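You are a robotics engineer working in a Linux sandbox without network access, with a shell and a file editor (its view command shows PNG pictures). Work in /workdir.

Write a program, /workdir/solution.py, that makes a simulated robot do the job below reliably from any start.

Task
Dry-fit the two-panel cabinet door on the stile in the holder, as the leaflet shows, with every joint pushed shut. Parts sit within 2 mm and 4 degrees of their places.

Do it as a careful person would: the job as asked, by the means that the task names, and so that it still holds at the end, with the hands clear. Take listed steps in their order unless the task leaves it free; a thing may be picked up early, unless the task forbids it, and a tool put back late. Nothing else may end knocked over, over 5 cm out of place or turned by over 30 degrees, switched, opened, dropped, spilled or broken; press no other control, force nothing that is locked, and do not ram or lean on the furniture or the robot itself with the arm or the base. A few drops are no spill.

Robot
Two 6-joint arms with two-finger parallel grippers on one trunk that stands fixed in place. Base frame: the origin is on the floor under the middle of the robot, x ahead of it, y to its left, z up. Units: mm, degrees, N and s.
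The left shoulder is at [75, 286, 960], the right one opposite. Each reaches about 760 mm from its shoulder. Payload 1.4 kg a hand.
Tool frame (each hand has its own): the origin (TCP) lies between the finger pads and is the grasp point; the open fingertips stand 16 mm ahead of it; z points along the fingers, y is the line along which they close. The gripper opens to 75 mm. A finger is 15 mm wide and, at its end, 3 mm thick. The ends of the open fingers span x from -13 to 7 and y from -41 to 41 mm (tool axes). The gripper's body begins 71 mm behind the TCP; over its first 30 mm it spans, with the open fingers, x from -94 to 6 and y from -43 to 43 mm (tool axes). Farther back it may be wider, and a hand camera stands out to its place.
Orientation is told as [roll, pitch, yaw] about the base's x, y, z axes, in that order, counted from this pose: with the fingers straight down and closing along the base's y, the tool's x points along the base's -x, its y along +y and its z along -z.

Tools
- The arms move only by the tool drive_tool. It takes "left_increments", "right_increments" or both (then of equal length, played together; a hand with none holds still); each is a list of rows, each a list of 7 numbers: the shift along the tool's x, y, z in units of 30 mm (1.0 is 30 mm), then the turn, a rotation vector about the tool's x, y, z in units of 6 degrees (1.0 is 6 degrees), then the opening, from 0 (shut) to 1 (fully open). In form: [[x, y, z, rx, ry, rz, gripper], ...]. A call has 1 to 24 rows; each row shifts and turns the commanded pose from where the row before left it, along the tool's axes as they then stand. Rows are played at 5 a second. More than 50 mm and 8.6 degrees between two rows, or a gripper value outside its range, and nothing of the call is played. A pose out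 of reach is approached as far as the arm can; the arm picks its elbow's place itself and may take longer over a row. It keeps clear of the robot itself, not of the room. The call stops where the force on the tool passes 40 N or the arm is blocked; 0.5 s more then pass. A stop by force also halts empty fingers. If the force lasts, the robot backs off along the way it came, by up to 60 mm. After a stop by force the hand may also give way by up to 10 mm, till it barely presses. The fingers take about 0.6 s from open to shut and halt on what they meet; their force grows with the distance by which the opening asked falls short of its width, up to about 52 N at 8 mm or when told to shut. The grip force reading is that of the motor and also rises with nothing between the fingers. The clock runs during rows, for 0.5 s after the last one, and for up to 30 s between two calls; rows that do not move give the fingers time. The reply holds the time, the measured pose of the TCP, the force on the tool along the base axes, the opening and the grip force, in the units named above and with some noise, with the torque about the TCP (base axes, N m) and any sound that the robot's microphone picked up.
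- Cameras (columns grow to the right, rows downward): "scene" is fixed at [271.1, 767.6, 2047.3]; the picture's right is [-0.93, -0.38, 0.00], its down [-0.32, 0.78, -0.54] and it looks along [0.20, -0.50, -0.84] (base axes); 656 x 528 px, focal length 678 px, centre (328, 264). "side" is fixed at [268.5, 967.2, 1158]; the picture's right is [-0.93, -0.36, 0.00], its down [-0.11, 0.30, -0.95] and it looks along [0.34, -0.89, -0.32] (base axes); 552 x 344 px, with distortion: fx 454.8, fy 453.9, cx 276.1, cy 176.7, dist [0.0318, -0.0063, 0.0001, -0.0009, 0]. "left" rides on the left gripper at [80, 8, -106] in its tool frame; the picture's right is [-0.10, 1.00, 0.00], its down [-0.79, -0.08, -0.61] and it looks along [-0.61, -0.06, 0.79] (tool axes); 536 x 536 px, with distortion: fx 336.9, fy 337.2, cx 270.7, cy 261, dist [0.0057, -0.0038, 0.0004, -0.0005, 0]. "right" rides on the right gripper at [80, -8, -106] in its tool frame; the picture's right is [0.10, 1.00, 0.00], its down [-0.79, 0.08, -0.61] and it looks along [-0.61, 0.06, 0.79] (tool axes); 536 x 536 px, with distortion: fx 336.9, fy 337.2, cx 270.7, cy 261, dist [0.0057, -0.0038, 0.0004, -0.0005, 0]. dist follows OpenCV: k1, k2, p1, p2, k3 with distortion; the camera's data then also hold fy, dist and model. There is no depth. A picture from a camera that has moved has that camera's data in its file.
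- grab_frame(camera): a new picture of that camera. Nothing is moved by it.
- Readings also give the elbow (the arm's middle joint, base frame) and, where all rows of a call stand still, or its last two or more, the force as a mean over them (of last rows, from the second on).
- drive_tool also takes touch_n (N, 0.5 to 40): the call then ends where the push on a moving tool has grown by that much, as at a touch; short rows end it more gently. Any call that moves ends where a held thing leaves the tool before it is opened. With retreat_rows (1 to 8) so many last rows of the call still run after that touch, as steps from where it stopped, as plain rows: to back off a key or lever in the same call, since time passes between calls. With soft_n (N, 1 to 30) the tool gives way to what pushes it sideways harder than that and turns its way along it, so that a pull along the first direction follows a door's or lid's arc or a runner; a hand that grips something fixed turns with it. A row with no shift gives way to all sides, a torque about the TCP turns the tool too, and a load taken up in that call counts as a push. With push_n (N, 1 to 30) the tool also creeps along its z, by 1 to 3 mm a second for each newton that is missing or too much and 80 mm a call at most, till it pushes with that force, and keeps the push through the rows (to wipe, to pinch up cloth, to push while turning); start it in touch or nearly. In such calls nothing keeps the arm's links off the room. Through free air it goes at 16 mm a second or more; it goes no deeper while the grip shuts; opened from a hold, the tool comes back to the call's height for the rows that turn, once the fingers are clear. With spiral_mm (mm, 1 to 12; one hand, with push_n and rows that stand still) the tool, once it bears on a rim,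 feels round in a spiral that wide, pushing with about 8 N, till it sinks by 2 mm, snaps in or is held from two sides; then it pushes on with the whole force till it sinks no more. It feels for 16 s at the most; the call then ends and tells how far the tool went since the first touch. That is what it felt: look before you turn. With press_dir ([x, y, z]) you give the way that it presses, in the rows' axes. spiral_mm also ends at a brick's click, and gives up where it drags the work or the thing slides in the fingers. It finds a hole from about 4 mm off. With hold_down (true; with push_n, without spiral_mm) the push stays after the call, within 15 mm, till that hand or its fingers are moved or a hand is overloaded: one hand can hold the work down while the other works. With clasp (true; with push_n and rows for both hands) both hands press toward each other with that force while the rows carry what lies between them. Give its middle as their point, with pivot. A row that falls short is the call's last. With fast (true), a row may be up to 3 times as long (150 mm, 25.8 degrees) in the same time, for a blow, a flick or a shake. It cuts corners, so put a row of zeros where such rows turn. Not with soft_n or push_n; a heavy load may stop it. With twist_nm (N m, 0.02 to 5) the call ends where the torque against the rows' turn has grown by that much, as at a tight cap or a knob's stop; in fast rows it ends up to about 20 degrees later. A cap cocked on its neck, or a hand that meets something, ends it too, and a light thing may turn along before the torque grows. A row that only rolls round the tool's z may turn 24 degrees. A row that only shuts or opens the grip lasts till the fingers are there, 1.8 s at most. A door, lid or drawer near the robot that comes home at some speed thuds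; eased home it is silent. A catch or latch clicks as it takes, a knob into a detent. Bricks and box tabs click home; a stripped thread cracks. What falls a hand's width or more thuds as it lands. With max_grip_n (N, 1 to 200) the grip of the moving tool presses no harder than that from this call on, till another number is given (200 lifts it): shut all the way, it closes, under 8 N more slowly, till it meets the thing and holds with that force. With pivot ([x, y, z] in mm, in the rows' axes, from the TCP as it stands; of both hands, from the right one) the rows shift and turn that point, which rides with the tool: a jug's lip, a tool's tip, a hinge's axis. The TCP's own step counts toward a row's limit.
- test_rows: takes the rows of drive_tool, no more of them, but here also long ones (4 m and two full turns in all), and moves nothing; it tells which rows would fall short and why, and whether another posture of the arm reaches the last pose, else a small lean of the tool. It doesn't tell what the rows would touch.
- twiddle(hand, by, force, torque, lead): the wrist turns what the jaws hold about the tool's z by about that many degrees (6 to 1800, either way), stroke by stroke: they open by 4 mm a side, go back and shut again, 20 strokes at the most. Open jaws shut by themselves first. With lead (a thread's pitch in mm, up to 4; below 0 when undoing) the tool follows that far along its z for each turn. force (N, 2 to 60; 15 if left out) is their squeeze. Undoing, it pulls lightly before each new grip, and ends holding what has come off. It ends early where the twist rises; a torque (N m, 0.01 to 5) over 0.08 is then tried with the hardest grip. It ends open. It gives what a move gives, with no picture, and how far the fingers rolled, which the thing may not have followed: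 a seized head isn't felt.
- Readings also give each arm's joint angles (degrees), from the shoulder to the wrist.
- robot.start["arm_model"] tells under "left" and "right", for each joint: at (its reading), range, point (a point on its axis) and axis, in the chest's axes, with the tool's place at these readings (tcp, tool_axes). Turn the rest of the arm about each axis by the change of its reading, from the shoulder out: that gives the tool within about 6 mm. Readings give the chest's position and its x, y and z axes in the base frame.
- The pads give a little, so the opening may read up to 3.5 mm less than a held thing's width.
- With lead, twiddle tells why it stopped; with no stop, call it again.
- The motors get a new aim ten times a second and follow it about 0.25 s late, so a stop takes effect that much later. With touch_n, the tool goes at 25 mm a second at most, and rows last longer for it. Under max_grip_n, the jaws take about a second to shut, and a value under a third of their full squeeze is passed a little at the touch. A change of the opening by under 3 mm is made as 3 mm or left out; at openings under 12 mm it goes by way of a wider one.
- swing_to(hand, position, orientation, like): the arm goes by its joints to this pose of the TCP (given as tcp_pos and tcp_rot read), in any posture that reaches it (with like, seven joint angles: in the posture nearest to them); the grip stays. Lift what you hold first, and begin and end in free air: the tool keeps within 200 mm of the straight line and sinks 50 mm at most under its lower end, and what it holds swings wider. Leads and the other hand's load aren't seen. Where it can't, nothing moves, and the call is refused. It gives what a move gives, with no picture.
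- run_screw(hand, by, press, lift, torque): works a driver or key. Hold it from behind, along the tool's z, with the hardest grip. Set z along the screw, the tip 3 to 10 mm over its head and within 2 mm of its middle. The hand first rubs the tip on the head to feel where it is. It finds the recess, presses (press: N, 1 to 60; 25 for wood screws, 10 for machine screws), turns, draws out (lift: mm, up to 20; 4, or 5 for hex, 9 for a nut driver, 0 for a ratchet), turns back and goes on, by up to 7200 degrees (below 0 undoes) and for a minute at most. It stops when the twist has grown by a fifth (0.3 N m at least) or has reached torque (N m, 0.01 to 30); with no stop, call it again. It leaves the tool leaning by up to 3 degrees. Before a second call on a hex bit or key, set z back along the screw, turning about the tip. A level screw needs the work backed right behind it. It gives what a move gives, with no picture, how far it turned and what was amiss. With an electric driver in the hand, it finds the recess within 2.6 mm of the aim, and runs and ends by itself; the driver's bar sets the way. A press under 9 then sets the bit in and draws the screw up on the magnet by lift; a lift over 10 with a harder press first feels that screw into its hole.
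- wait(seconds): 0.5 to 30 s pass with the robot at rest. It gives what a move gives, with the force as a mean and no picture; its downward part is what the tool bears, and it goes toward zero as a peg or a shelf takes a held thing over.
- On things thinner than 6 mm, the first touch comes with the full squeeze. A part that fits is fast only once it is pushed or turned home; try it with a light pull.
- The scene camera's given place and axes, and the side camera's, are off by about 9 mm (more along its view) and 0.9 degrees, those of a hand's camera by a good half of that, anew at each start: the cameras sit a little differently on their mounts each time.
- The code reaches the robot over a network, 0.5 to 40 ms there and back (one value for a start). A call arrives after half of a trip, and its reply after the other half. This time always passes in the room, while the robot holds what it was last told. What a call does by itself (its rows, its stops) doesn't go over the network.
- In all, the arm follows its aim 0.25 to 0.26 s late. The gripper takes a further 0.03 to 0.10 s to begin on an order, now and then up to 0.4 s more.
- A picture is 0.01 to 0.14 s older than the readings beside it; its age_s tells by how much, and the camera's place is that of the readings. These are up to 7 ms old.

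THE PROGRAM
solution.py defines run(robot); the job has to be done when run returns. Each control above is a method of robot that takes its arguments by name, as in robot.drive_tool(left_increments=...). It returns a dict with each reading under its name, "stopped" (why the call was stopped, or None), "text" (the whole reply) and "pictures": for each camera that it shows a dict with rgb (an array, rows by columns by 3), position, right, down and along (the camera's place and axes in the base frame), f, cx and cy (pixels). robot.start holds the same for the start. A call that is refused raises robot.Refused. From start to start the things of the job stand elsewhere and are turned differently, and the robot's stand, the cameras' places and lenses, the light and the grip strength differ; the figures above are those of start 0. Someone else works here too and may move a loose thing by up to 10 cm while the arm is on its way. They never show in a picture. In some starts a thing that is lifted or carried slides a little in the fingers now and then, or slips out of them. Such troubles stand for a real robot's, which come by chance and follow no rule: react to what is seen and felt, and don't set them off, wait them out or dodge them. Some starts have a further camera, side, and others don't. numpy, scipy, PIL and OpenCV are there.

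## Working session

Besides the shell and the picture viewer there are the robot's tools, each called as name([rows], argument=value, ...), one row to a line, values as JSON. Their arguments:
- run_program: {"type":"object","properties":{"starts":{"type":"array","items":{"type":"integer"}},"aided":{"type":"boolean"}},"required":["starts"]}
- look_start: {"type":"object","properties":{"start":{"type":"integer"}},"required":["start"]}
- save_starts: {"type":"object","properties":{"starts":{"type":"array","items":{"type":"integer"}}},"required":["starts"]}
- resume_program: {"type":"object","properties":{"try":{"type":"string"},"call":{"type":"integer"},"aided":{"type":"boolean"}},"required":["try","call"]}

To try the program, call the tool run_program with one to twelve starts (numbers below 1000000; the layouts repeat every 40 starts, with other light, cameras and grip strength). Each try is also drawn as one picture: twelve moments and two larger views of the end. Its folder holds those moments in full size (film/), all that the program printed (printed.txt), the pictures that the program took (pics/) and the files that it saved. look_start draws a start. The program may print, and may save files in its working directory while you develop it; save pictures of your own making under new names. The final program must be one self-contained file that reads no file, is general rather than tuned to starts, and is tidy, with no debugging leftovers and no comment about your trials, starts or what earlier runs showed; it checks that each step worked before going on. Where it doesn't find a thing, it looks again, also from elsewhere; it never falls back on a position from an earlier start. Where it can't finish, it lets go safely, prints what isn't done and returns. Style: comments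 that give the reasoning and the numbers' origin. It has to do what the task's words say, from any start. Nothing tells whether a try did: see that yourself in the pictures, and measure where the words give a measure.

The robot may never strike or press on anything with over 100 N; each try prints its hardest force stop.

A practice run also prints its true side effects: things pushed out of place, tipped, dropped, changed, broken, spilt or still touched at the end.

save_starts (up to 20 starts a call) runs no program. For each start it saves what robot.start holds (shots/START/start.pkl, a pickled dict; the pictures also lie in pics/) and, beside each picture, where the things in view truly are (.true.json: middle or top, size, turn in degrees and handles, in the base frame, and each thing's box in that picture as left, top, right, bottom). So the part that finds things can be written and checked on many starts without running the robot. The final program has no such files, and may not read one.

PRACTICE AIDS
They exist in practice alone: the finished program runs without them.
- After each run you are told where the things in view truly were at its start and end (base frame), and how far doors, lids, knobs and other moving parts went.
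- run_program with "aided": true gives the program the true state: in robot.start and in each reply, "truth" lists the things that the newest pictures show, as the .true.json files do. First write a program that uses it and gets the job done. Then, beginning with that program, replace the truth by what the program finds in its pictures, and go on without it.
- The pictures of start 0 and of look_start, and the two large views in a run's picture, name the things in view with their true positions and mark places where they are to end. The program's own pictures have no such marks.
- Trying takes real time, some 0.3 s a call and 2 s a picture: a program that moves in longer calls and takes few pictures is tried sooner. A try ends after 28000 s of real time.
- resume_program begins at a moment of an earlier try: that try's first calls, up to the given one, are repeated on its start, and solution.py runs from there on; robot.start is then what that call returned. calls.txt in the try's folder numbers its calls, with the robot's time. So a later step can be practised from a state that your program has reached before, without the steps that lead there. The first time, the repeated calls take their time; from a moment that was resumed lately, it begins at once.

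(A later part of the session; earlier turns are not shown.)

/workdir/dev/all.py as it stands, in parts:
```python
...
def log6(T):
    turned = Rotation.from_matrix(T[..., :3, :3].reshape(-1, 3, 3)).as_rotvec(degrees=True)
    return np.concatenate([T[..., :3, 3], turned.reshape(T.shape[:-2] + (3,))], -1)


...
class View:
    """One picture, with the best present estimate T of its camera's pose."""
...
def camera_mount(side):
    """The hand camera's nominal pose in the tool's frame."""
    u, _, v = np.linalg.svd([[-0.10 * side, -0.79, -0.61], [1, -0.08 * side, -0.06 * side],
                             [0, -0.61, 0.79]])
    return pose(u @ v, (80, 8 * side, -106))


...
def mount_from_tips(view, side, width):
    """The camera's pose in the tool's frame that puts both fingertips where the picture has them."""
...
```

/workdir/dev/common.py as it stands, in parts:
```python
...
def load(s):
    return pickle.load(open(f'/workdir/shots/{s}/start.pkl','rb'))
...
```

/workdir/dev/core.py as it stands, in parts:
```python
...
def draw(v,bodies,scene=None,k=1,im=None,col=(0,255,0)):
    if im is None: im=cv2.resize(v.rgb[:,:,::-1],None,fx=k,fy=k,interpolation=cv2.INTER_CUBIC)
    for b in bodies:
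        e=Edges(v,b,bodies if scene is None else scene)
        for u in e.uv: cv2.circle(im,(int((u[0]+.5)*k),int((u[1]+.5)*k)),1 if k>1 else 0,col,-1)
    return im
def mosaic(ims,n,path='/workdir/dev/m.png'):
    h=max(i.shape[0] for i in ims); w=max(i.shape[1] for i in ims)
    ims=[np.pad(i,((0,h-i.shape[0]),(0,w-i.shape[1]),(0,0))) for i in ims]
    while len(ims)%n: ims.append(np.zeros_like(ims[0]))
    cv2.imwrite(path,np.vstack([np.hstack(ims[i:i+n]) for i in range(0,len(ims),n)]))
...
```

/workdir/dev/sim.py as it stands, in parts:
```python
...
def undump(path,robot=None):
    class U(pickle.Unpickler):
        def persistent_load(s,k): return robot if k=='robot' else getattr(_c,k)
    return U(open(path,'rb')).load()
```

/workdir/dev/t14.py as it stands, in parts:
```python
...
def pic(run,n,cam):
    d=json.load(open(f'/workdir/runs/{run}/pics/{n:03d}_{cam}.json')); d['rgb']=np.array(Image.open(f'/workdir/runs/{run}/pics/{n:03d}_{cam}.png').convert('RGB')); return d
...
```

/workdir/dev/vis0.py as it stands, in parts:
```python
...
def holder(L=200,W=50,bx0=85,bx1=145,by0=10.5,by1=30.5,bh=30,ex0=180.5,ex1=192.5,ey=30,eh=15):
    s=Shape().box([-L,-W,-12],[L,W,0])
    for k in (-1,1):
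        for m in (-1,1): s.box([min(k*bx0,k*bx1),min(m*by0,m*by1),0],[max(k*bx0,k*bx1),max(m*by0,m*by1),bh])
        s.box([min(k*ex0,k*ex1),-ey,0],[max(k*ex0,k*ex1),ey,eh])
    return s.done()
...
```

run_program(starts=[56,42,69,41,50,77,44,59], aided=true)

```text
start 56: the program ran to its end; ended at 615 s after 212 calls; force stops 0; side effects: none; picture: runs/032_start56/film.png
truly, at the start (base frame, mm): door stile middle [346.0, -47.0, 750.0], turned -82.0 degrees; narrow rail middle [345.0, 226.0, 750.0], turned -85.0 degrees; wide rail middle [431.0, 309.0, 750.0], turned -91.0 degrees; narrow rail middle [379.0, 412.0, 750.0], turned -83.0 degrees; beech tenon middle [360.0, -312.0, 765.0], turned -112.0 degrees; beech tenon middle [336.0, -374.0, 765.0], turned -112.0 degrees; beech tenon middle [407.0, -331.0, 765.0], turned -112.0 degrees; beech tenon middle [383.0, -392.0, 765.0], turned -112.0 degrees; beech tenon middle [453.0, -349.0, 765.0], turned -112.0 degrees; beech tenon middle [429.0, -410.0, 765.0], turned -112.0 degrees; door panel middle [585.0, -352.0, 818.0], turned -108.0 degrees; door panel middle [639.0, -369.0, 818.0], turned -108.0 degrees; door stile middle [564.0, 41.0, 762.0], turned -94.0 degrees; tenon block middle [395.0, -361.0, 749.0], turned -112.0 degrees
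truly, at the end (base frame, mm): door stile middle [346.0, -47.0, 750.0], turned -82.0 degrees; narrow rail middle [345.0, 226.0, 750.0], turned -85.0 degrees; wide rail middle [431.0, 309.0, 750.0], turned -91.0 degrees; narrow rail middle [379.0, 412.0, 750.0], turned -83.0 degrees; beech tenon middle [360.0, -312.0, 765.0], turned -112.0 degrees; beech tenon middle [336.0, -374.0, 765.0], turned -112.0 degrees; beech tenon middle [407.0, -331.0, 765.0], turned -112.0 degrees; beech tenon middle [383.0, -392.0, 765.0], turned -112.0 degrees; beech tenon middle [453.0, -349.0, 765.0], turned -112.0 degrees; beech tenon middle [429.0, -410.0, 765.0], turned -112.0 degrees; door panel middle [585.0, -352.0, 818.0], turned -108.0 degrees; door panel middle [639.0, -369.0, 818.0], turned -108.0 degrees; door stile middle [564.0, 41.0, 762.0], turned -94.0 degrees
not done: lower stile, lower left tenon, lower middle tenon, lower right tenon, left rail, middle rail, right rail, right panel, left panel, upper left tenon, upper middle tenon, upper right tenon, upper stile
calls 212 573s

start 42: the program ran to its end; ended at 1468 s after 848 calls; force stops 0; side effects: none; picture: runs/032_start42/film.png
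truly, at the start (base frame, mm): door stile middle [373.0, -102.0, 750.0], turned -91.0 degrees; narrow rail middle [433.0, 140.0, 750.0], turned -105.0 degrees; wide rail middle [431.0, 231.0, 750.0], turned -96.0 degrees; narrow rail middle [396.0, 347.0, 750.0], turned -108.0 degrees; beech tenon middle [366.0, -373.0, 765.0], turned -70.0 degrees; beech tenon middle [388.0, -435.0, 765.0], turned -70.0 degrees; beech tenon middle [413.0, -356.0, 765.0], turned -70.0 degrees; beech tenon middle [435.0, -418.0, 765.0], turned -70.0 degrees; beech tenon middle [460.0, -339.0, 765.0], turned -70.0 degrees; beech tenon middle [482.0, -402.0, 765.0], turned -70.0 degrees; door panel middle [652.0, -315.0, 818.0], turned -111.0 degrees; door panel middle [704.0, -334.0, 818.0], turned -111.0 degrees; door stile middle [617.0, -134.0, 773.0], turned -160.0 degrees; tenon block middle [424.0, -387.0, 749.0], turned -70.0 degrees
truly, at the end (base frame, mm): door stile middle [373.0, -102.0, 750.0], turned -91.0 degrees; narrow rail middle [547.0, -268.0, 862.0], turned 90.0 degrees; wide rail middle [547.0, -111.0, 862.0], turned -90.0 degrees; narrow rail middle [548.0, 48.0, 862.0], turned -90.0 degrees; beech tenon middle [547.0, 47.0, 797.0], turned -90.0 degrees; beech tenon middle [547.0, -111.0, 797.0], turned -91.0 degrees; beech tenon middle [547.0, -268.0, 797.0], turned -90.0 degrees; beech tenon middle [435.0, -418.0, 765.0], turned -70.0 degrees; beech tenon middle [460.0, -339.0, 765.0], turned -70.0 degrees; beech tenon middle [482.0, -402.0, 765.0], turned -70.0 degrees; door panel middle [547.0, -193.0, 861.0], turned -90.0 degrees; door panel middle [461.0, 253.0, 743.0], turned -144.0 degrees; door stile middle [547.0, -110.0, 774.0], turned -90.0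 degrees
not done: left panel, upper left tenon, upper middle tenon, upper right tenon, upper stile
calls 848 1699s

start 69: the program ran to its end; ended at 1398 s after 859 calls; force stops 0; side effects: none; picture: runs/032_start69/film.png
truly, at the start (base frame, mm): door stile middle [392.0, -88.0, 750.0], turned -83.0 degrees; narrow rail middle [459.0, 191.0, 750.0], turned -74.0 degrees; wide rail middle [379.0, 280.0, 750.0], turned -85.0 degrees; narrow rail middle [558.0, 379.0, 750.0], turned -94.0 degrees; beech tenon middle [377.0, -372.0, 765.0], turned -104.0 degrees; beech tenon middle [361.0, -435.0, 765.0], turned -104.0 degrees; beech tenon middle [426.0, -384.0, 765.0], turned -104.0 degrees; beech tenon middle [409.0, -448.0, 765.0], turned -104.0 degrees; beech tenon middle [474.0, -396.0, 765.0], turned -104.0 degrees; beech tenon middle [458.0, -460.0, 765.0], turned -104.0 degrees; door panel middle [583.0, -378.0, 818.0], turned -92.0 degrees; door panel middle [639.0, -379.0, 818.0], turned -92.0 degrees; door stile middle [611.0, 37.0, 762.0], turned 90.0 degrees; tenon block middle [417.0, -416.0, 749.0], turned -104.0 degrees
truly, at the end (base frame, mm): door stile middle [392.0, -88.0, 750.0], turned -83.0 degrees; narrow rail middle [547.0, 99.0, 862.0], turned -90.0 degrees; wide rail middle [547.0, -59.0, 862.0], turned -90.0 degrees; narrow rail middle [547.0, -216.0, 862.0], turned 90.0 degrees; beech tenon middle [547.0, -59.0, 797.0], turned -90.0 degrees; beech tenon middle [547.0, 98.0, 797.0], turned 90.0 degrees; beech tenon middle [547.0, 99.0, 926.0], turned -90.0 degrees; beech tenon middle [547.0, -217.0, 797.0], turned -90.0 degrees; beech tenon middle [548.0, -216.0, 927.0], turned -90.0 degrees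; beech tenon middle [548.0, -59.0, 927.0], turned -90.0 degrees; door panel middle [547.0, -140.0, 861.0], turned -90.0 degrees; door panel middle [547.0, 22.0, 861.0], turned -90.0 degrees; door stile middle [547.0, -60.0, 774.0], turned 90.0 degrees
not done: upper stile
calls 859 1495s

start 41: the program ran to its end; ended at 1426 s after 626 calls; force stops 0; side effects: none; picture: runs/032_start41/film.png
truly, at the start (base frame, mm): door stile middle [409.0, -6.0, 750.0], turned -82.0 degrees; narrow rail middle [456.0, 224.0, 750.0], turned -83.0 degrees; wide rail middle [544.0, 320.0, 750.0], turned -101.0 degrees; narrow rail middle [488.0, 429.0, 750.0], turned -86.0 degrees; beech tenon middle [404.0, -233.0, 765.0], turned -95.0 degrees; beech tenon middle [399.0, -299.0, 765.0], turned -95.0 degrees; beech tenon middle [454.0, -238.0, 765.0], turned -95.0 degrees; beech tenon middle [448.0, -303.0, 765.0], turned -95.0 degrees; beech tenon middle [504.0, -242.0, 765.0], turned -95.0 degrees; beech tenon middle [498.0, -308.0, 765.0], turned -95.0 degrees; door panel middle [587.0, -354.0, 818.0], turned -90.0 degrees; door panel middle [643.0, -354.0, 818.0], turned -90.0 degrees; door stile middle [695.0, -37.0, 762.0], turned -91.0 degrees; tenon block middle [451.0, -270.0, 749.0], turned -95.0 degrees
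truly, at the end (base frame, mm): door stile middle [409.0, -6.0, 750.0], turned -82.0 degrees; narrow rail middle [596.0, 148.0, 862.0], turned -91.0 degrees; wide rail middle [596.0, -11.0, 862.0], turned 90.0 degrees; narrow rail middle [483.0, 428.0, 750.0], turned -85.0 degrees; beech tenon middle [454.0, -238.0, 765.0], turned -95.0 degrees; beech tenon middle [596.0, -168.0, 797.0], turned -90.0 degrees; beech tenon middle [504.0, -242.0, 765.0], turned -95.0 degrees; beech tenon middle [498.0, -308.0, 765.0], turned -95.0 degrees; door panel middle [587.0, -354.0, 818.0], turned -90.0 degrees; door panel middle [643.0, -354.0, 818.0], turned -90.0 degrees; door stile middle [597.0, -10.0, 774.0], turned -90.0 degrees
not done: right rail, right panel, left panel, upper left tenon, upper middle tenon, upper right tenon, upper stile
calls 626 1336s

start 50: the program ran to its end; ended at 1382 s after 592 calls; force stops 0; side effects: none; picture: runs/032_start50/film.png
truly, at the start (base frame, mm): door stile middle [462.0, 114.0, 750.0], turned -91.0 degrees; narrow rail middle [471.0, 339.0, 750.0], turned -84.0 degrees; wide rail middle [487.0, 417.0, 750.0], turned -94.0 degrees; narrow rail middle [552.0, 557.0, 750.0], turned -112.0 degrees; beech tenon middle [418.0, -165.0, 765.0], turned -112.0 degrees; beech tenon middle [393.0, -226.0, 765.0], turned -112.0 degrees; beech tenon middle [465.0, -184.0, 765.0], turned -112.0 degrees; beech tenon middle [440.0, -245.0, 765.0], turned -112.0 degrees; beech tenon middle [511.0, -203.0, 765.0], turned -112.0 degrees; beech tenon middle [486.0, -264.0, 765.0], turned -112.0 degrees; door panel middle [675.0, -217.0, 818.0], turned -88.0 degrees; door panel middle [731.0, -216.0, 818.0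], turned -88.0 degrees; door stile middle [343.0, 134.0, 762.0], turned -91.0 degrees; tenon block middle [452.0, -215.0, 749.0], turned -112.0 degrees
truly, at the end (base frame, mm): door stile middle [597.0, 89.0, 774.0], turned -90.0 degrees; narrow rail middle [471.0, 339.0, 750.0], turned -84.0 degrees; wide rail middle [487.0, 417.0, 750.0], turned -94.0 degrees; narrow rail middle [552.0, 557.0, 750.0], turned -112.0 degrees; beech tenon middle [597.0, 90.0, 796.0], turned -90.0 degrees; beech tenon middle [597.0, 247.0, 797.0], turned -90.0 degrees; beech tenon middle [466.0, -182.0, 765.0], turned -113.0 degrees; beech tenon middle [597.0, -69.0, 797.0], turned -90.0 degrees; beech tenon middle [512.0, -202.0, 765.0], turned -113.0 degrees; beech tenon middle [486.0, -263.0, 765.0], turned -114.0 degrees; door panel middle [675.0, -217.0, 818.0], turned -88.0 degrees; door panel middle [731.0, -216.0, 818.0], turned -88.0 degrees; door stile middle [343.0, 134.0, 762.0], turned -91.0 degrees
not done: left rail, middle rail, right rail, left panel, right panel, upper left tenon, upper middle tenon, upper right tenon, upper stile
calls 592 1348s

start 77: the program ran to its end; ended at 281 s after 197 calls; force stops 0; side effects: none; picture: runs/032_start77/film.png
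truly, at the start (base frame, mm): door stile middle [462.0, 46.0, 750.0], turned -90.0 degrees; narrow rail middle [504.0, 326.0, 750.0], turned -83.0 degrees; wide rail middle [583.0, 428.0, 750.0], turned -81.0 degrees; narrow rail middle [573.0, 542.0, 750.0], turned -113.0 degrees; beech tenon middle [485.0, -201.0, 765.0], turned -113.0 degrees; beech tenon middle [460.0, -262.0, 765.0], turned -113.0 degrees; beech tenon middle [531.0, -220.0, 765.0], turned -113.0 degrees; beech tenon middle [506.0, -281.0, 765.0], turned -113.0 degrees; beech tenon middle [578.0, -240.0, 765.0], turned -113.0 degrees; beech tenon middle [552.0, -300.0, 765.0], turned -113.0 degrees; door panel middle [665.0, -288.0, 818.0], turned -70.0 degrees; door panel middle [718.0, -269.0, 818.0], turned -70.0 degrees; door stile middle [558.0, 81.0, 762.0], turned 85.0 degrees; tenon block middle [519.0, -251.0, 749.0], turned -113.0 degrees
truly, at the end (base frame, mm): door stile middle [462.0, 46.0, 750.0], turned -90.0 degrees; narrow rail middle [504.0, 326.0, 750.0], turned -83.0 degrees; wide rail middle [583.0, 428.0, 750.0], turned -81.0 degrees; narrow rail middle [573.0, 542.0, 750.0], turned -113.0 degrees; beech tenon middle [485.0, -201.0, 765.0], turned -113.0 degrees; beech tenon middle [460.0, -262.0, 765.0], turned -113.0 degrees; beech tenon middle [531.0, -220.0, 765.0], turned -113.0 degrees; beech tenon middle [506.0, -281.0, 765.0], turned -113.0 degrees; beech tenon middle [578.0, -240.0, 765.0], turned -113.0 degrees; beech tenon middle [552.0, -300.0, 765.0], turned -113.0 degrees; door panel middle [665.0, -288.0, 818.0], turned -70.0 degrees; door panel middle [718.0, -269.0, 818.0], turned -70.0 degrees; door stile middle [558.0, 81.0, 762.0], turned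 85.0 degrees
not done: lower stile, lower left tenon, lower middle tenon, lower right tenon, left rail, middle rail, right rail, left panel, right panel, upper left tenon, upper middle tenon, upper right tenon, upper stile
calls 197 259s

start 44: the program ran to its end; ended at 1337 s after 819 calls; force stops 0; side effects: none; picture: runs/032_start44/film.png
truly, at the start (base frame, mm): door stile middle [365.0, 111.0, 750.0], turned -92.0 degrees; narrow rail middle [484.0, 319.0, 750.0], turned -71.0 degrees; wide rail middle [373.0, 409.0, 750.0], turned -89.0 degrees; narrow rail middle [423.0, 523.0, 750.0], turned -113.0 degrees; beech tenon middle [385.0, -210.0, 765.0], turned -102.0 degrees; beech tenon middle [371.0, -275.0, 765.0], turned -102.0 degrees; beech tenon middle [434.0, -221.0, 765.0], turned -102.0 degrees; beech tenon middle [420.0, -285.0, 765.0], turned -102.0 degrees; beech tenon middle [483.0, -231.0, 765.0], turned -102.0 degrees; beech tenon middle [469.0, -296.0, 765.0], turned -102.0 degrees; door panel middle [578.0, -239.0, 818.0], turned -96.0 degrees; door panel middle [633.0, -245.0, 818.0], turned -96.0 degrees; door stile middle [578.0, 53.0, 774.0], turned -53.0 degrees; tenon block middle [427.0, -253.0, 749.0], turned -102.0 degrees
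truly, at the end (base frame, mm): door stile middle [365.0, 111.0, 750.0], turned -92.0 degrees; narrow rail middle [546.0, -68.0, 862.0], turned 90.0 degrees; wide rail middle [547.0, 90.0, 862.0], turned -90.0 degrees; narrow rail middle [546.0, 248.0, 862.0], turned -90.0 degrees; beech tenon middle [546.0, 248.0, 926.0], turned -90.0 degrees; beech tenon middle [546.0, -68.0, 927.0], turned -90.0 degrees; beech tenon middle [547.0, 90.0, 927.0], turned -90.0 degrees; door panel middle [547.0, 171.0, 861.0], turned -90.0 degrees; door panel middle [547.0, 10.0, 861.0], turned -90.0 degrees; door stile middle [547.0, 90.0, 774.0], turned -90.0 degrees
not done: upper stile
calls 819 1439s

start 59: the program ran to its end; ended at 1605 s after 1123 calls; force stops 0; side effects: none; picture: runs/032_start59/film.png
truly, at the start (base frame, mm): door stile middle [417.0, 56.0, 750.0], turned -78.0 degrees; narrow rail middle [502.0, 299.0, 750.0], turned -77.0 degrees; wide rail middle [493.0, 385.0, 750.0], turned -92.0 degrees; narrow rail middle [570.0, 482.0, 750.0], turned -104.0 degrees; beech tenon middle [458.0, -284.0, 765.0], turned -89.0 degrees; beech tenon middle [459.0, -350.0, 765.0], turned -89.0 degrees; beech tenon middle [508.0, -283.0, 765.0], turned -89.0 degrees; beech tenon middle [509.0, -349.0, 765.0], turned -89.0 degrees; beech tenon middle [558.0, -283.0, 765.0], turned -89.0 degrees; beech tenon middle [559.0, -349.0, 765.0], turned -89.0 degrees; door panel middle [698.0, -300.0, 818.0], turned -112.0 degrees; door panel middle [750.0, -321.0, 818.0], turned -112.0 degrees; door stile middle [651.0, 71.0, 774.0], turned 36.0 degrees; tenon block middle [508.0, -316.0, 749.0], turned -89.0 degrees
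truly, at the end (base frame, mm): door stile middle [417.0, 56.0, 750.0], turned -78.0 degrees; narrow rail middle [597.0, 200.0, 862.0], turned -90.0 degrees; wide rail middle [597.0, 43.0, 863.0], turned -90.0 degrees; narrow rail middle [597.0, -119.0, 862.0], turned 90.0 degrees; beech tenon middle [597.0, 198.0, 796.0], turned 90.0 degrees; beech tenon middle [597.0, 40.0, 797.0], turned -91.0 degrees; beech tenon middle [597.0, -118.0, 797.0], turned -90.0 degrees; beech tenon middle [508.0, -349.0, 765.0], turned -89.0 degrees; beech tenon middle [557.0, -282.0, 765.0], turned -89.0 degrees; beech tenon middle [558.0, -348.0, 765.0], turned -89.0 degrees; door panel middle [597.0, 124.0, 863.0], turned -90.0 degrees; door panel middle [597.0, -39.0, 865.0], turned -90.0 degrees; door stile middle [597.0, 40.0, 774.0], turned -90.0 degrees
not done: right panel, upper left tenon, upper middle tenon, upper right tenon, upper stile
calls 1123 1782s
```

```bash
cd /workdir; for s in 56 77 50 41 69 44 42 59; do echo "#### $s"; ./trc $s | grep '=====\|SETBACK' | sed 's/===== //; s/SETBACK/!!/' | tr '\n' ' ' | cut -c1-1500; echo; done
```

```text
#### 56
[6] lower stile [52] !! the right camera does not find the holder [56] lower stile [85] !! the right camera does not find the holder [89] lower stile [118] !! the rail is not seen clearly [122] lower stile [137] !! the block is not seen clearly [140] lower stile [155] !! the block is not seen clearly [158] lower stile [173] !! the block is not seen clearly [176] lower stile [191] !! the block is not seen clearly [194] lower stile [209] !! the block is not seen clearly 

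#### 77
[5] lower stile [26] !! the left camera does not show its fingertips [29] lower stile [50] !! the left camera does not show its fingertips [53] lower stile [74] !! the left camera does not show its fingertips [77] lower stile [98] !! the left camera does not show its fingertips [101] lower stile [122] !! the left camera does not show its fingertips [125] lower stile [146] !! the left camera does not show its fingertips [149] lower stile [170] !! the left camera does not show its fingertips [173] lower stile [194] !! the left camera does not show its fingertips 

#### 50
[5] lower stile [70] !! the stile is not seen clearly [74] lower stile [90] !! not found: stile [94] lower stile [115] !! the stile is not seen clearly [118] lower stile [234] lower left tenon [265] !! the rail is not seen clearly [269] lower left tenon [334] lower middle tenon [433] lower right tenon [532] left rail [540] !! no grasp gets the rail into its seat [543] left rail [547] !! no grasp gets the rail into its seat [550] left rail [554] !! no grasp gets the rail into its seat [557] left rail [561] !! no grasp gets the rail into its seat [564] left rail [568] !! no grasp gets the rail into its seat [571] left rail [575] !! no grasp gets the rail into its seat [578] left rail [582] !! no grasp gets the rail into its seat [585] left rail [589] !! no grasp gets the rail into its seat 

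#### 41
[5] lower stile [121] lower left tenon [192] lower middle tenon [265] lower right tenon [327] left rail [380] middle rail [449] right rail [470] !! the rail is not seen clearly [474] right rail [491] !! the rail is not seen clearly [495] right rail [511] !! the rail is not seen clearly [515] right rail [532] !! the rail is not seen clearly [536] right rail [553] !! the rail is not seen clearly [557] right rail [574] !! the rail is not seen clearly [578] right rail [595] !! the rail is not seen clearly [599] right rail [623] !! the left arm was stopped: stopped in row 7 (left hand): the held thing left the tool; the commanded pose is now the measured one 

#### 69
[5] lower stile [106] lower left tenon [163] lower middle tenon [221] lower right tenon [263] left rail [305] middle rail [383] right rail [437] right panel [515] left panel [603] upper left tenon [684] upper middle tenon [763] upper right tenon [814] upper stile [819] !! no grasp gets the stile into its seat [821] upper stile [822] !! no grasp gets the stile into its seat [824] upper stile [825] !! no grasp gets the stile into its seat [827] upper stile [828] !! no grasp gets the stile into its seat [830] upper stile [831] !! no grasp gets the stile into its seat [833] upper stile [834] !! no grasp gets the stile into its seat [836] upper stile [837] !! no grasp gets the stile into its seat [839] upper stile [840] !! no grasp gets the stile into its seat 

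#### 44
[5] lower stile [125] lower left tenon [182] lower middle tenon [238] lower right tenon [295] left rail [341] middle rail [366] !! the rail is not where it should be [370] middle rail [420] right rail [479] left panel [537] right panel [613] upper left tenon [680] upper middle tenon [745] upper right tenon [790] upper stile [795] !! no grasp gets the stile into its seat [797] upper stile [798] !! no grasp gets the stile into its seat [800] upper stile [801] !! no grasp gets the stile into its seat [803] upper stile [804] !! no grasp gets the stile into its seat [806] upper stile [807] !! no grasp gets the stile into its seat [809] upper stile [810] !! no grasp gets the stile into its seat [812] upper stile [813] !! no grasp gets the stile into its seat [815] upper stile [816] !! no grasp gets the stile into its seat 

#### 42
[6] lower stile [114] lower left tenon [158] lower middle tenon [207] lower right tenon [256] left rail [298] middle rail [346] right rail [414] right panel [549] left panel [549] !! the left arm finds no clear way [555] left panel [610] !! the panel is not where it should be [614] left panel [619] !! the panel is not where it should be [623] left panel [628] !! the panel is not where it should be [632] left panel [637] !! the panel is not where it should be [641] left panel [646] !! the panel is not where it should be [650] left panel [655] !! the panel is not where it should be [659] left panel [823] !! the panel does not go in 

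#### 59
[5] lower stile [117] lower left tenon [187] lower middle tenon [236] lower right tenon [304] left rail [354] middle rail [401] right rail [417] !! the left arm was stopped: stopped in row 7 (left hand): the held thing left the tool; the commanded pose is now the measured one [420] right rail [431] !! the left arm was stopped: stopped in row 7 (left hand): the held thing left the tool; the commanded pose is now the measured one [434] right rail [532] left panel [698] !! the panel does not go in [704] left panel [821] !! the panel does not go in [827] left panel [927] right panel [1094] !! the right panel is jammed [1100] right panel [1101] !! no grasp gets the panel into its seat [1103] right panel [1104] !! no grasp gets the panel into its seat [1106] right panel [1107] !! no grasp gets the panel into its seat [1109] right panel [1110] !! no grasp gets the panel into its seat [1112] right panel [1113] !! no grasp gets the panel into its seat [1115] right panel [1116] !! no grasp gets the panel into its seat [1119] right panel [1120] !! no grasp gets the panel into its seat 
```

```bash
cd /workdir/dev; ls ../runs/032_start77/pics | head -20; cat > d.py <<'E'
from t14 import *
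import glob
run='032_start77'
fs=sorted(glob.glob(f'/workdir/runs/{run}/pics/*_left.png'))[1:9]
ims=[]
for f in fs:
    n=int(os.path.basename(f)[:3]); v=View(pic(run,n,'left'))
    w=45 if len(ims)%2==0 else 75
    print(n,log6(inv(camera_mount(1))@mount_from_tips(v,1,w)))
    ims.append(cv2.resize(v.rgb[:,:,::-1],None,fx=.6,fy=.6))
mosaic(ims,4)
E
python3 d.py
```

```text
000_left.json
000_left.png
000_right.json
000_right.png
000_scene.json
000_scene.png
000_side.json
000_side.png
006_scene.json
006_scene.png
007_scene.json
007_scene.png
011_left.json
011_left.png
013_left.json
013_left.png
017_left.json
017_left.png
019_left.json
019_left.png
11 [-1.5  1.3 -6.4 -0.  -0.   0.1]
13 [-1.5  1.3 -6.4 -0.  -0.  -0. ]
17 [-1.5  1.3 -6.4 -0.  -0.   0.1]
19 [-1.5  1.3 -6.4 -0.  -0.  -0. ]
23 [-1.5  1.3 -6.1 -0.  -0.   0.1]
25 [-1.5  1.3 -6.4 -0.  -0.  -0. ]
28 [-1.5  1.3 -6.4 -0.  -0.   0.1]
31 [-1.5  1.3 -6.4 -0.  -0.  -0. ]
```

View /workdir/dev/m.png

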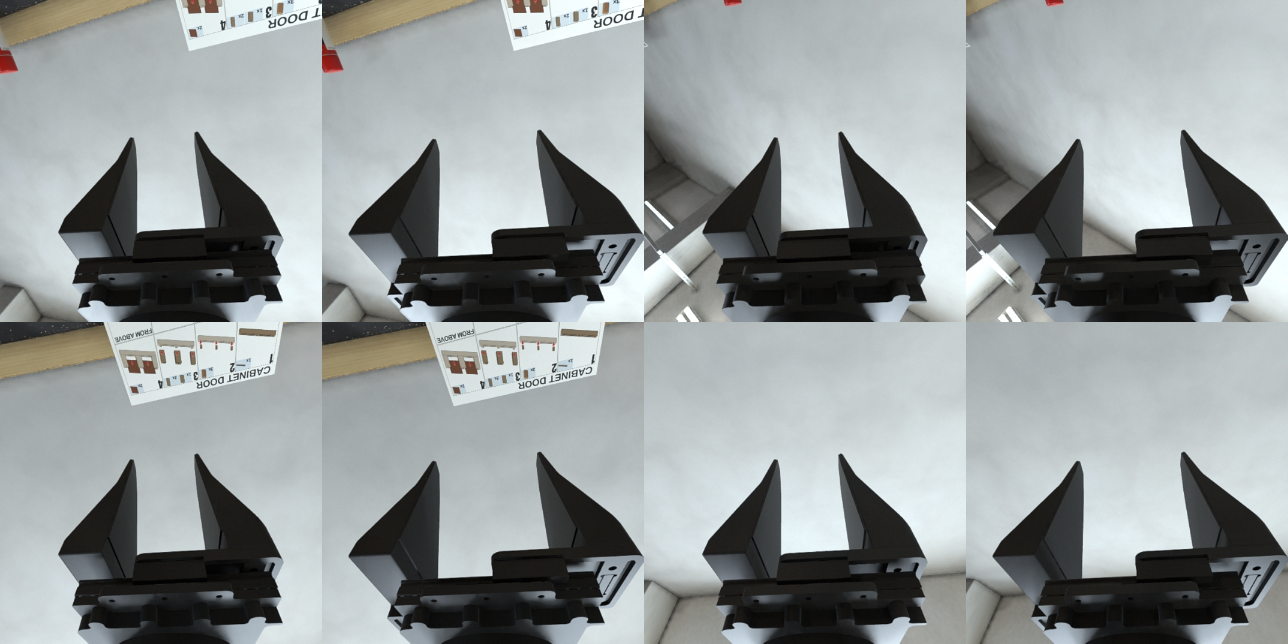

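```bash
cd /workdir; sed -n 8,16p runs/032_start77/calls.txt | cut -c1-400; cat runs/032_start77/pics/011_left.json | head -c 900; python3 - <<'E'
import sys; sys.path.insert(0,'/workdir/dev')
from sim import *
c=undump('/workdir/runs/032_start77/setback0026.pkl'); print(c.left.width,c.right.width,c.left.opening)
E
cat src/c_vision.py
```

```text
8 38.2 s drive_tool
9 38.2 s grab_frame
10 39.6 s drive_tool
11 39.7 s grab_frame
12 41.9 s drive_tool
13 43.2 s drive_tool
14 43.2 s grab_frame
15 44.6 s drive_tool
16 44.6 s grab_frame
{"position": [330.3, 327.6, 1063.3], "right": [0.1958, 0.9761, 0.0948], "down": [-0.4341, -0.0004, 0.9008], "along": [0.8794, -0.2175, 0.4236], "f": 336.9, "cx": 270.7, "cy": 261.0, "fy": 337.2, "dist": [0.0057, -0.0038, 0.0004, -0.0005, 0], "model": "radial", "age_s": 0.043}75.2 75.2 75.0


# ---------------------------------------------------------------------------
# Vision: the edges of known shapes are laid onto the edges in the pictures
# ---------------------------------------------------------------------------

class View:
    """One picture, with the best present estimate T of its camera's pose."""

    def __init__(self, picture):
        self.rgb = picture["rgb"]
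        self.f = np.array([picture["f"], picture.get("fy", picture["f"])])
        self.centre = np.array([picture["cx"], picture["cy"]]) - 0.5
        self.dist = np.array(picture.get("dist", np.zeros(5)), float)
        u, _, v = np.linalg.svd(np.array([picture[k] for k in ("right", "down", "along")]).T)
        self.T = pose(u @ v, picture["position"])
        self.screens = []               # parts of the robot that may stand in the way
        # Brightness and two colour differences: shaded wood is no brighter than the bench,
        # but warmer.
        r, g, b = cv2.split(cv2.GaussianBlur(self.rgb.astype(np.float32), (0, 0), 0.7))
        self.channels = cv2.merge([(r + g + b) / 3, r - b, (r + b) / 2 - g])
        self.slopes = [cv2.Sobel(self.channels, -1, *d, scale=1 / 8) for d in ((1, 0), (0, 1))]
        # In the shade all contrasts shrink with the brightness.
        self.gain = 180 / (30 + np.minimum(cv2.blur(self.channels[..., 0], (7, 7)), 170))

    def project(self, points):
        Q = (points - self.T[:3, 3]) @ self.T[:3, :3]
        depth = np.maximum(Q[..., 2], 1.0)
        x, y = Q[..., 0] / depth, Q[..., 1] / depth
        r = np.minimum(x * x + y * y, 2)
        k1, k2, p1, p2, _ = self.dist
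        k = 1 + k1 * r + k2 * r * r
        return np.stack([x * k + 2 * p1 * x * y + p2 * (r + 2 * x * x),
                         y * k + 2 * p2 * x * y + p1 * (r + 2 * y * y)], -1) * self.f + self.centre

    def shows(self, points, border=3):
        uv = self.project(points)
        size = np.array(self.rgb.shape[1::-1])
        ahead = (points - self.T[:3, 3]) @ self.T[:3, 2] > 25
        return ahead & ((uv > border) & (uv < size - 1 - border)).all(-1)


def first_hit(eye, points, bodies, grow=-0.15):
    """Where each ray from the eye first meets a body; 1 is the place of the ray's point."""
    first = np.full(len(points), np.inf)
    for body in bodies:
        back = inv(body.T)
        origin = apply(back, eye)
        rays = apply(back, points) - origin
        for planes in body.shape.planes:
            height = planes[:, :3] @ origin + planes[:, 3] - grow
            rate = rays @ planes[:, :3].T
            t = -height / np.where(np.abs(rate) < 1e-9, 1e-9, rate)
            enter = np.where(rate <= -1e-9, t, -np.inf).max(1)
            leave = np.where(rate > -1e-9, t, np.inf).min(1)
            first = np.where((enter < leave) & (enter > 0), np.minimum(first, enter), first)
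    return first


class Edges:
    """The edge samples of one body that one view should show."""

    def __init__(self, view, body, scene):
        self.view, self.body = view, body
        shape, T, eye = body.shape, body.T, view.T[:3, 3]
        sight = unit(apply(inv(T), eye) - shape.point)
        facing1, facing2 = (sight * shape.n1).sum(1), (sight * shape.n2).sum(1)
        rim = shape.into.any(1)
        P = apply(T, shape.point)
        keep = (np.maximum(facing1, facing2) > np.where(rim, 0.2, 0.02)) & view.shows(P)
        # An edge within the outline goes if it is blunt, or if a face beside it is seen edge on.
        blunt = ((shape.n1 * shape.n2).sum(1) > 0.39) & (norm(shape.n1 - shape.n2) > 0.1)
        least = np.minimum(facing1, facing2)
        keep &= (least <= 0) | ((least > 0.04) & ~blunt)
        index = np.flatnonzero(keep)
        solids = scene if body in scene else scene + [body]
        index = index[(first_hit(eye, P[index], solids) > 1)
                      & (first_hit(eye, P[index], view.screens, 0.8) > 1)]
        self.P, R = P[index], T[:3, :3]
        self.uv = view.project(self.P)
        along = view.project(self.P + shape.step[index] @ R.T) - self.uv
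        self.normal = unit(along[:, ::-1] * [1, -1])
        self.rate = np.stack([((view.project(self.P + 0.1 * e) - self.uv) * self.normal).sum(1) * 10
                              for e in EYE], 1)
        # The normal is made to point off the wood: out of the outline, or into a hollow.
        outward = np.where(rim[index, None], shape.into[index], (shape.n1 + shape.n2)[index]) @ R.T
        flip = np.where((self.rate * outward).sum(1) < 0, -1, 1)[:, None]
        self.normal, self.rate = self.normal * flip, self.rate * flip
        self.outline = outline = least[index] <= 0
        beside = self.P + unit(self.rate) * (2.5 / np.maximum(norm(self.rate), 0.1))[:, None]
        to_bench = (TABLE - eye[2]) / np.minimum(beside[:, 2] - eye[2], -1e-6)
        on_bench = (to_bench < 4) & np.isinf(first_hit(eye, beside, solids))
        self.darker_outside = rim[index] | (outline & on_bench & (shape.colour != "brown"))
        self.weight = np.minimum(norm(along) / 4, 1) * np.where(rim[index] | outline, 1.0, 0.6)

    def profiles(self, offsets):
        """Edge strength across each sample at the given offsets in pixels, and the gain there."""
        if not len(self.P):
            return np.zeros((2, 0, len(offsets)))
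        where = (self.uv[:, None] + offsets[:, None] * self.normal[:, None]).astype(np.float32)
        gx, gy = [cv2.remap(g, where, None, cv2.INTER_LINEAR) for g in self.view.slopes]
        nx, ny = self.normal.T.astype(np.float32)[:, :, None, None]
        across = gx * nx + gy * ny
        strength = norm(across)
        wrong = norm(gy * nx - gx * ny) > 0.5 * strength
        wrong |= self.darker_outside[:, None] & (across[..., 0] + across[..., 1] > 0)
        faint = 1.8 if self.body.shape.colour == "brown" else 1       # dark wood on a dark bench
        return np.array([np.where(wrong, 0.1 * strength, strength),
                         faint * cv2.remap(self.view.gain, where, None, cv2.INTER_NEAREST)])


class Freedom:
    """Views and bodies that may be off together: by spread @ x in a frame, with x ~ N(0, 1)."""

    def __init__(self, members, frame, spread, vital=True):
        spread = np.array(spread, float)
        self.members, self.frame = members, frame.copy()
        self.vital = vital              # a look is of no use unless it bears these members out
        self.spread = np.diag(spread)[:, spread > 0] if spread.ndim == 1 else spread
        self.x = np.zeros(self.spread.shape[1])

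    def motion(self):
        return self.frame @ exp6(self.spread @ self.x) @ inv(self.frame)

    def jacobian(self, edges):
        sign = (edges.body in self.members) - (edges.view in self.members)
        R, origin = self.frame[:3, :3], self.frame[:3, 3]
        turning = np.cross(edges.P - origin, edges.rate) * DEG
        return sign * np.hstack([edges.rate @ R, turning @ R]) @ self.spread


def on_bench(body, mm, degrees):
    return Freedom([body], pose(EYE, body.T[:3, 3]), [mm, mm, 0, 0, 0, degrees])


def in_space(member, mm, degrees):
    return Freedom([member], member.T, [mm] * 3 + [degrees] * 3)


class Fit:
    """Moves the members of the freedoms to where the edges of `bodies` match the views best."""

    STEP = 0.5                          # pixels between two samples of a profile
    CLUSTER = 0.2                       # neighbouring samples err together, so each counts less

    def __init__(self, views, bodies, scene, freedoms, reach=12):
        self.views, self.bodies, self.scene, self.freedoms = views, bodies, scene, freedoms
        self.origin = {m: m.T for f in freedoms for m in f.members}
        self.x = np.zeros(sum(len(f.x) for f in freedoms))
        self.rng = np.random.default_rng(0)
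        while reach > 5:
            self.improve(reach, starts=40)
            reach = reach / 2.5
        self.improve(4)
        self.improve(2.5)

    def place(self, x):
        self.x, at = x, 0
        for member, T in self.origin.items():
            member.T = T
        for freedom in self.freedoms:
            freedom.x = x[at:at + len(freedom.x)]
            at += len(freedom.x)
            motion = freedom.motion()
            for member in freedom.members:
                member.T = motion @ member.T

    def improve(self, reach, starts=1):
        """One linearised round: find the peaks across all edges, then the x that meets most."""
        self.edges = [Edges(v, b, self.scene) for v in self.views for b in self.bodies]
        offsets = np.arange(-int(reach) - 1, int(reach) + 1.01, self.STEP)
        profile, gain = np.concatenate([e.profiles(offsets) for e in self.edges], 1)
        weight = np.concatenate([e.weight for e in self.edges])
        size = len(self.x)
        self.matched, self.information, self.score = np.zeros(len(weight)), np.eye(size), 0.0
        if not len(weight):
            return
        J = np.vstack([np.hstack([f.jacobian(e) for f in self.freedoms] + [e.P[:, :0]])
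                       for e in self.edges])
        peak_at, peak_trust = self.nearest_peaks(profile, gain, offsets)
        rows = np.arange(len(weight))

        def lookup(dx):
            moved = dx @ J.T
            column = np.clip((moved - offsets[0]) / self.STEP + 0.5, 0, len(offsets) - 1).astype(int)
            return peak_at[rows, column] - moved, peak_trust[rows, column] * weight

        def merit(dx, width):
            miss, trust = lookup(dx)
            prior = ((self.x + dx) ** 2).sum(1) / 2
            return (trust / (1 + (miss / width) ** 2)).sum(1) - prior / 0.6

        dx, widths = np.zeros((1, size)), (1.2, 0.8, 0.6, 0.5)
        if starts > 1 and size:
            # Starting guesses follow the prior, cut down to what the profiles can tell.
            spread = np.eye(size) + J.T @ (J * weight[:, None]) / weight.sum() * 12 / reach ** 2
            dx = self.rng.normal(size=(1200, size)) @ np.linalg.cholesky(np.linalg.inv(spread)).T
            dx[0] = 0
            rank = merit(dx, 1 + reach / 12)
            rank[0] = np.inf
            dx = dx[np.argsort(-rank)[:starts]]
            widths = np.geomspace(1 + reach / 8, 0.7, 7)
        for width in widths:
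            miss, trust = lookup(dx)
            w = trust / (1 + (miss / (1.5 * width)) ** 2) ** 2 * self.CLUSTER / width ** 2
            H = np.swapaxes(J * w[:, :, None], 1, 2) @ J + np.eye(size)
            dx = dx + np.linalg.solve(H, ((w * miss) @ J - self.x - dx)[..., None])[..., 0]
        merits = merit(dx, 0.9)
        best = int(np.argmax(merits))
        miss, trust = lookup(dx[best:best + 1])
        self.matched = (trust / (1 + (miss / 1.2) ** 4))[0]
        self.information, self.score = H[best], merits[best]
        self.place(self.x + dx[best])

    def nearest_peaks(self, profile, gain, offsets):
        """For each offset the most attractive peak near it, and how far to trust that peak."""
        left, mid, right = profile[:, :-2], profile[:, 1:-1], profile[:, 2:]
        height = np.where((mid >= left) & (mid > right) & (mid > 2), mid * gain[:, 1:-1], 0)
        place = offsets[1:-1] + self.STEP / 2 * (left - right) / np.minimum(left - 2 * mid + right,
                                                                            -1e-6)
        # Wood grain gives slopes of up to about 5 levels a pixel, true edges mostly over 12.
        trust = np.minimum(height / 12, 1) ** 1.5 * np.sqrt(
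            height / np.maximum(cv2.dilate(height, np.ones((1, 13))), 1e-6))
        order = np.argsort(-height, axis=1)[:, :min(2 + len(offsets) // 10, 10)]
        place, trust = (np.take_along_axis(a, order, 1)[:, None] for a in (place, trust))
        pick = (trust / (1.5 + np.abs(place - offsets[:, None]))).argmax(2)
        return (np.take_along_axis(place[:, 0], pick, 1), np.take_along_axis(trust[:, 0], pick, 1))

    def support(self, bodies=None, view=None):
        """The share of the expected edge length that was found, and that length in samples."""
        found = expected = at = 0
        for e in self.edges:
            if (bodies is None or e.body in bodies) and view in (None, e.view):
                found += self.matched[at:at + len(e.weight)].sum()
                expected += e.weight.sum()
            at += len(e.weight)
        return found / max(expected, 1e-6), expected

    def evidence(self, bodies):
        """Edge found less edge missed, for telling rival poses of the bodies apart."""
        share, length = self.support(bodies)
        return (share - 0.4) * length

    def covariance(self, freedom):
        """Of the freedom's shift and turn, in its own frame."""
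        at = sum(len(f.x) for f in self.freedoms[:self.freedoms.index(freedom)])
        part = slice(at, at + len(freedom.x))
        return freedom.spread @ np.linalg.inv(self.information)[part, part] @ freedom.spread.T
```

```bash
cd /workdir; W=150 ./trc 56 | head -70
```

```text
[5] find holder 0.16 [478.5 77. 774.2 0. 0. -139.1]
[6] find holder 0.42 [543.1 -100.6 774.4 -0. 0. -90.5]
[6] ===== lower stile
[7] find leaflet 0.77 [758.6 409.2 741.1 -0. 0.1 -104.3]
[7] find stile 0.49 [351.2 -28.9 750.3 73.3 -62.6 -62.5]
[7] find stile 0.21 [480. 8. 762.9 0. 0. -89.2]
[7] find block 0.72 [404.6 -342.8 748.8 0.1 -0. -110.7]
[7] find stand 0.31 [623.9 -338.6 753. -0. -0. -110.3]
[7] find rail 0.71 [434.8 329.9 749.7 69. -69.8 -69.8]
[7] find rail 0.69 [348.3 244.3 750. 72. -64.8 -64.8]
[7] find rail 0.44 [890.7 -412.8 805. -0. -0. -78.5]
[8] find stile 0.46 [613.9 -9.4 762.7 0. 0. -89.6]
[8] find stand 0.49 [669.5 -452.2 753.1 0. -0. -100.2]
[15] look L001 ['left'] True sup 0.91/236 cam 83.2/2.9 1.0s
[17] look L002 ['left'] True sup 0.90/426 cam 3.0/0.5 0.9s
[20] look L003 ['left'] True sup 0.86/240 cam 3.6/0.6 0.7s
[22] look L004 ['left'] True sup 0.87/228 cam 1.6/0.4 0.7s
[24] look L005 ['left'] True sup 0.88/453 cam 2.0/0.4 0.7s
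[33] look L006 ['right'] False sup 0.37/319 cam 0.0/0.0 1.1s
[35] look L007 ['right'] False sup 0.22/429 cam 0.0/0.0 0.9s
[38] look L008 ['right'] False sup 0.34/372 cam 0.0/0.0 0.8s
[40] look L009 ['right'] False sup 0.23/332 cam 0.0/0.0 0.9s
[42] look L010 ['right'] False sup 0.37/447 cam 0.0/0.0 0.8s
[44] look L011 ['right'] False sup 0.26/444 cam 0.0/0.0 1.3s
[46] look L012 ['right'] False sup 0.31/397 cam 0.0/0.0 0.9s
[48] look L013 ['right'] False sup 0.29/388 cam 0.0/0.0 0.8s
[50] look L014 ['right'] False sup 0.29/439 cam 0.0/0.0 0.7s
[52] look L015 ['right'] False sup 0.43/348 cam 0.0/0.0 0.9s
[52] show L016
[52] PRINT setback: the right camera does not find the holder
[52] SETBACK the right camera does not find the holder
[56] ===== lower stile
[57] still stile 0.49 0.0
[57] still rail 0.48 0.0
[57] still stile 0.01 16.0
[57] find stile 0.21 [886.3 108.4 760.2 0.1 0. -82.4]
[58] find stile 0.46 [614.4 -10.8 762.9 0. 0. -89.7]
[65] look L017 ['right'] False sup 0.43/343 cam 0.0/0.0 0.9s
[67] look L018 ['right'] False sup 0.22/427 cam 0.0/0.0 0.9s
[70] look L019 ['right'] False sup 0.36/380 cam 0.0/0.0 0.8s
[72] look L020 ['right'] False sup 0.25/311 cam 0.0/0.0 0.8s
[74] look L021 ['right'] False sup 0.34/458 cam 0.0/0.0 0.9s
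[76] look L022 ['right'] False sup 0.26/449 cam 0.0/0.0 0.9s
[78] look L023 ['right'] False sup 0.30/402 cam 0.0/0.0 0.8s
[80] look L024 ['right'] True sup 0.92/111 cam 88.7/2.6 0.9s
[83] look L025 ['right'] True sup 0.59/269 cam 12.6/1.4 0.8s
[85] look L026 ['right'] True sup 0.92/365 cam 8.8/1.6 0.8s
[85] show L027
[85] PRINT setback: the right camera does not find the holder
[85] SETBACK the right camera does not find the holder
[89] ===== lower stile
[90] still stile 0.49 0.0
[90] still rail 0.41 1.0
[90] still stile 0.00 16.0
[90] find stile 0.21 [480. 8. 762.9 0. 0. -89.2]
[91] find stile 0.46 [614.5 -11.3 762.9 0. 0. -89.8]
[94] look L028 ['right'] True sup 0.90/344 cam 2.2/1.0 0.6s
[96] look L029 ['right'] True sup 0.60/253 cam 3.1/0.4 0.6s
[99] look L030 ['right'] True sup 0.92/427 cam 0.8/0.3 0.7s
[102] look L031 ['right'] True sup 0.92/301 cam 1.6/0.2 0.7s
[104] look L032 ['right'] True sup 0.79/53 cam 2.0/0.6 0.1s
[104] examine stand right share 0.77 [651.4 -441.1 753.3 0.1 -0.1 -109.]
[104] show L033
[106] look L034 ['right'] False sup 0.00/0 cam 0.0/0.0 0.0s
[106] ev -18 margin 0.1 [22.5 10. 65.]
[106] examine rail right share 0.15 [887.1 -410.3 794.2 -106.8 144. -2.4]
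[106] show L035
[108] look L036 ['right'] False sup 0.00/0 cam 0.0/0.0 0.0s
[108] ev -10 margin 24.3 [28. 10. 65.]
[108] examine rail right share 0.30 [885.4 -410.6 801.1 -2.7 5.8 -84.1]
```

```bash
cd /workdir/dev; cat > d.py <<'E'
from t14 import *
import glob
run='032_start56'
c=undump(f'/workdir/runs/{run}/setback0052.pkl')
ims=[]
for cam in ('scene','side'):
    v=View(pickle.load(open(f'/workdir/runs/{run}/{cam}.pkl','rb'))); v.T=c.cameras[cam]
    ims.append(draw(v,c.bodies,k=1.3,col=(0,0,255)))
mosaic(ims,2)
print(log6(c.holder.T))
E
python3 d.py
```

```text
[541.  -85.7 774.5  -0.   -0.  -91.1]
```

View /workdir/dev/m.png

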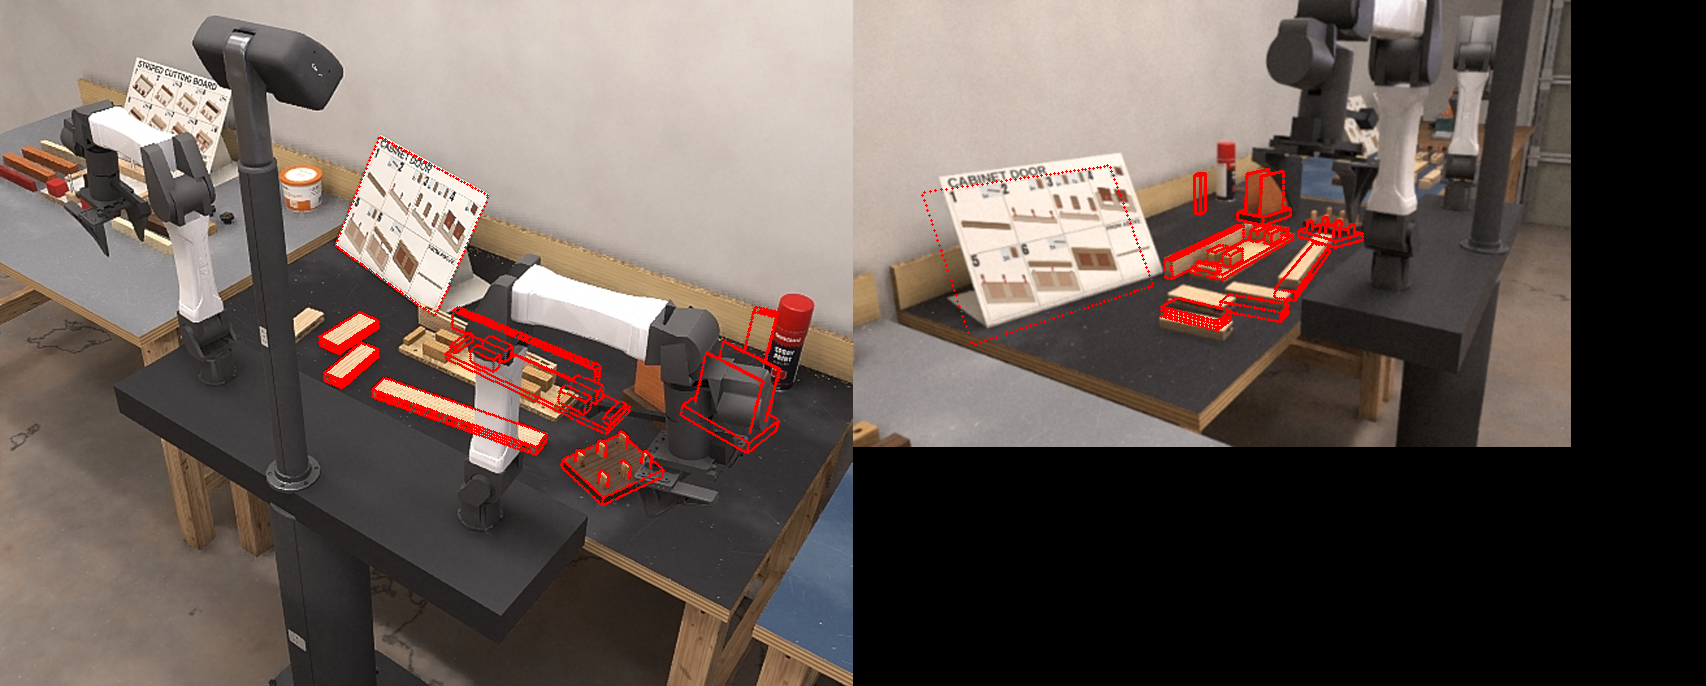

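save_starts(starts=[40,41,42,43,44,45,46,47,48,49,50,51,52,53,54,55,56,57,58,59])

```text
shots/40: start.pkl, pics/000_scene.true.json, pics/000_right.true.json, pics/000_left.true.json, pics/000_side.true.json
shots/41: start.pkl, pics/000_scene.true.json, pics/000_right.true.json, pics/000_left.true.json, pics/000_side.true.json
shots/42: start.pkl, pics/000_scene.true.json, pics/000_right.true.json, pics/000_left.true.json, pics/000_side.true.json
shots/43: start.pkl, pics/000_scene.true.json, pics/000_right.true.json, pics/000_left.true.json, pics/000_side.true.json
shots/44: start.pkl, pics/000_scene.true.json, pics/000_right.true.json, pics/000_left.true.json, pics/000_side.true.json
shots/45: start.pkl, pics/000_scene.true.json, pics/000_right.true.json, pics/000_left.true.json, pics/000_side.true.json
shots/46: start.pkl, pics/000_scene.true.json, pics/000_right.true.json, pics/000_left.true.json, pics/000_side.true.json
shots/47: start.pkl, pics/000_scene.true.json, pics/000_right.true.json, pics/000_left.true.json, pics/000_side.true.json
shots/48: start.pkl, pics/000_scene.true.json, pics/000_right.true.json, pics/000_left.true.json, pics/000_side.true.json
shots/49: start.pkl, pics/000_scene.true.json, pics/000_right.true.json, pics/000_left.true.json, pics/000_side.true.json
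shots/50: start.pkl, pics/000_scene.true.json, pics/000_right.true.json, pics/000_left.true.json, pics/000_side.true.json
shots/51: start.pkl, pics/000_scene.true.json, pics/000_right.true.json, pics/000_left.true.json, pics/000_side.true.json
shots/52: start.pkl, pics/000_scene.true.json, pics/000_right.true.json, pics/000_left.true.json, pics/000_side.true.json
shots/53: start.pkl, pics/000_scene.true.json, pics/000_right.true.json, pics/000_left.true.json, pics/000_side.true.json
shots/54: start.pkl, pics/000_scene.true.json, pics/000_right.true.json, pics/000_left.true.json, pics/000_side.true.json
shots/55: start.pkl, pics/000_scene.true.json, pics/000_right.true.json, pics/000_left.true.json, pics/000_side.true.json
shots/56: start.pkl, pics/000_scene.true.json, pics/000_right.true.json, pics/000_left.true.json, pics/000_side.true.json
shots/57: start.pkl, pics/000_scene.true.json, pics/000_right.true.json, pics/000_left.true.json, pics/000_side.true.json
shots/58: start.pkl, pics/000_scene.true.json, pics/000_right.true.json, pics/000_left.true.json, pics/000_side.true.json
shots/59: start.pkl, pics/000_scene.true.json, pics/000_right.true.json, pics/000_left.true.json, pics/000_side.true.json
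```

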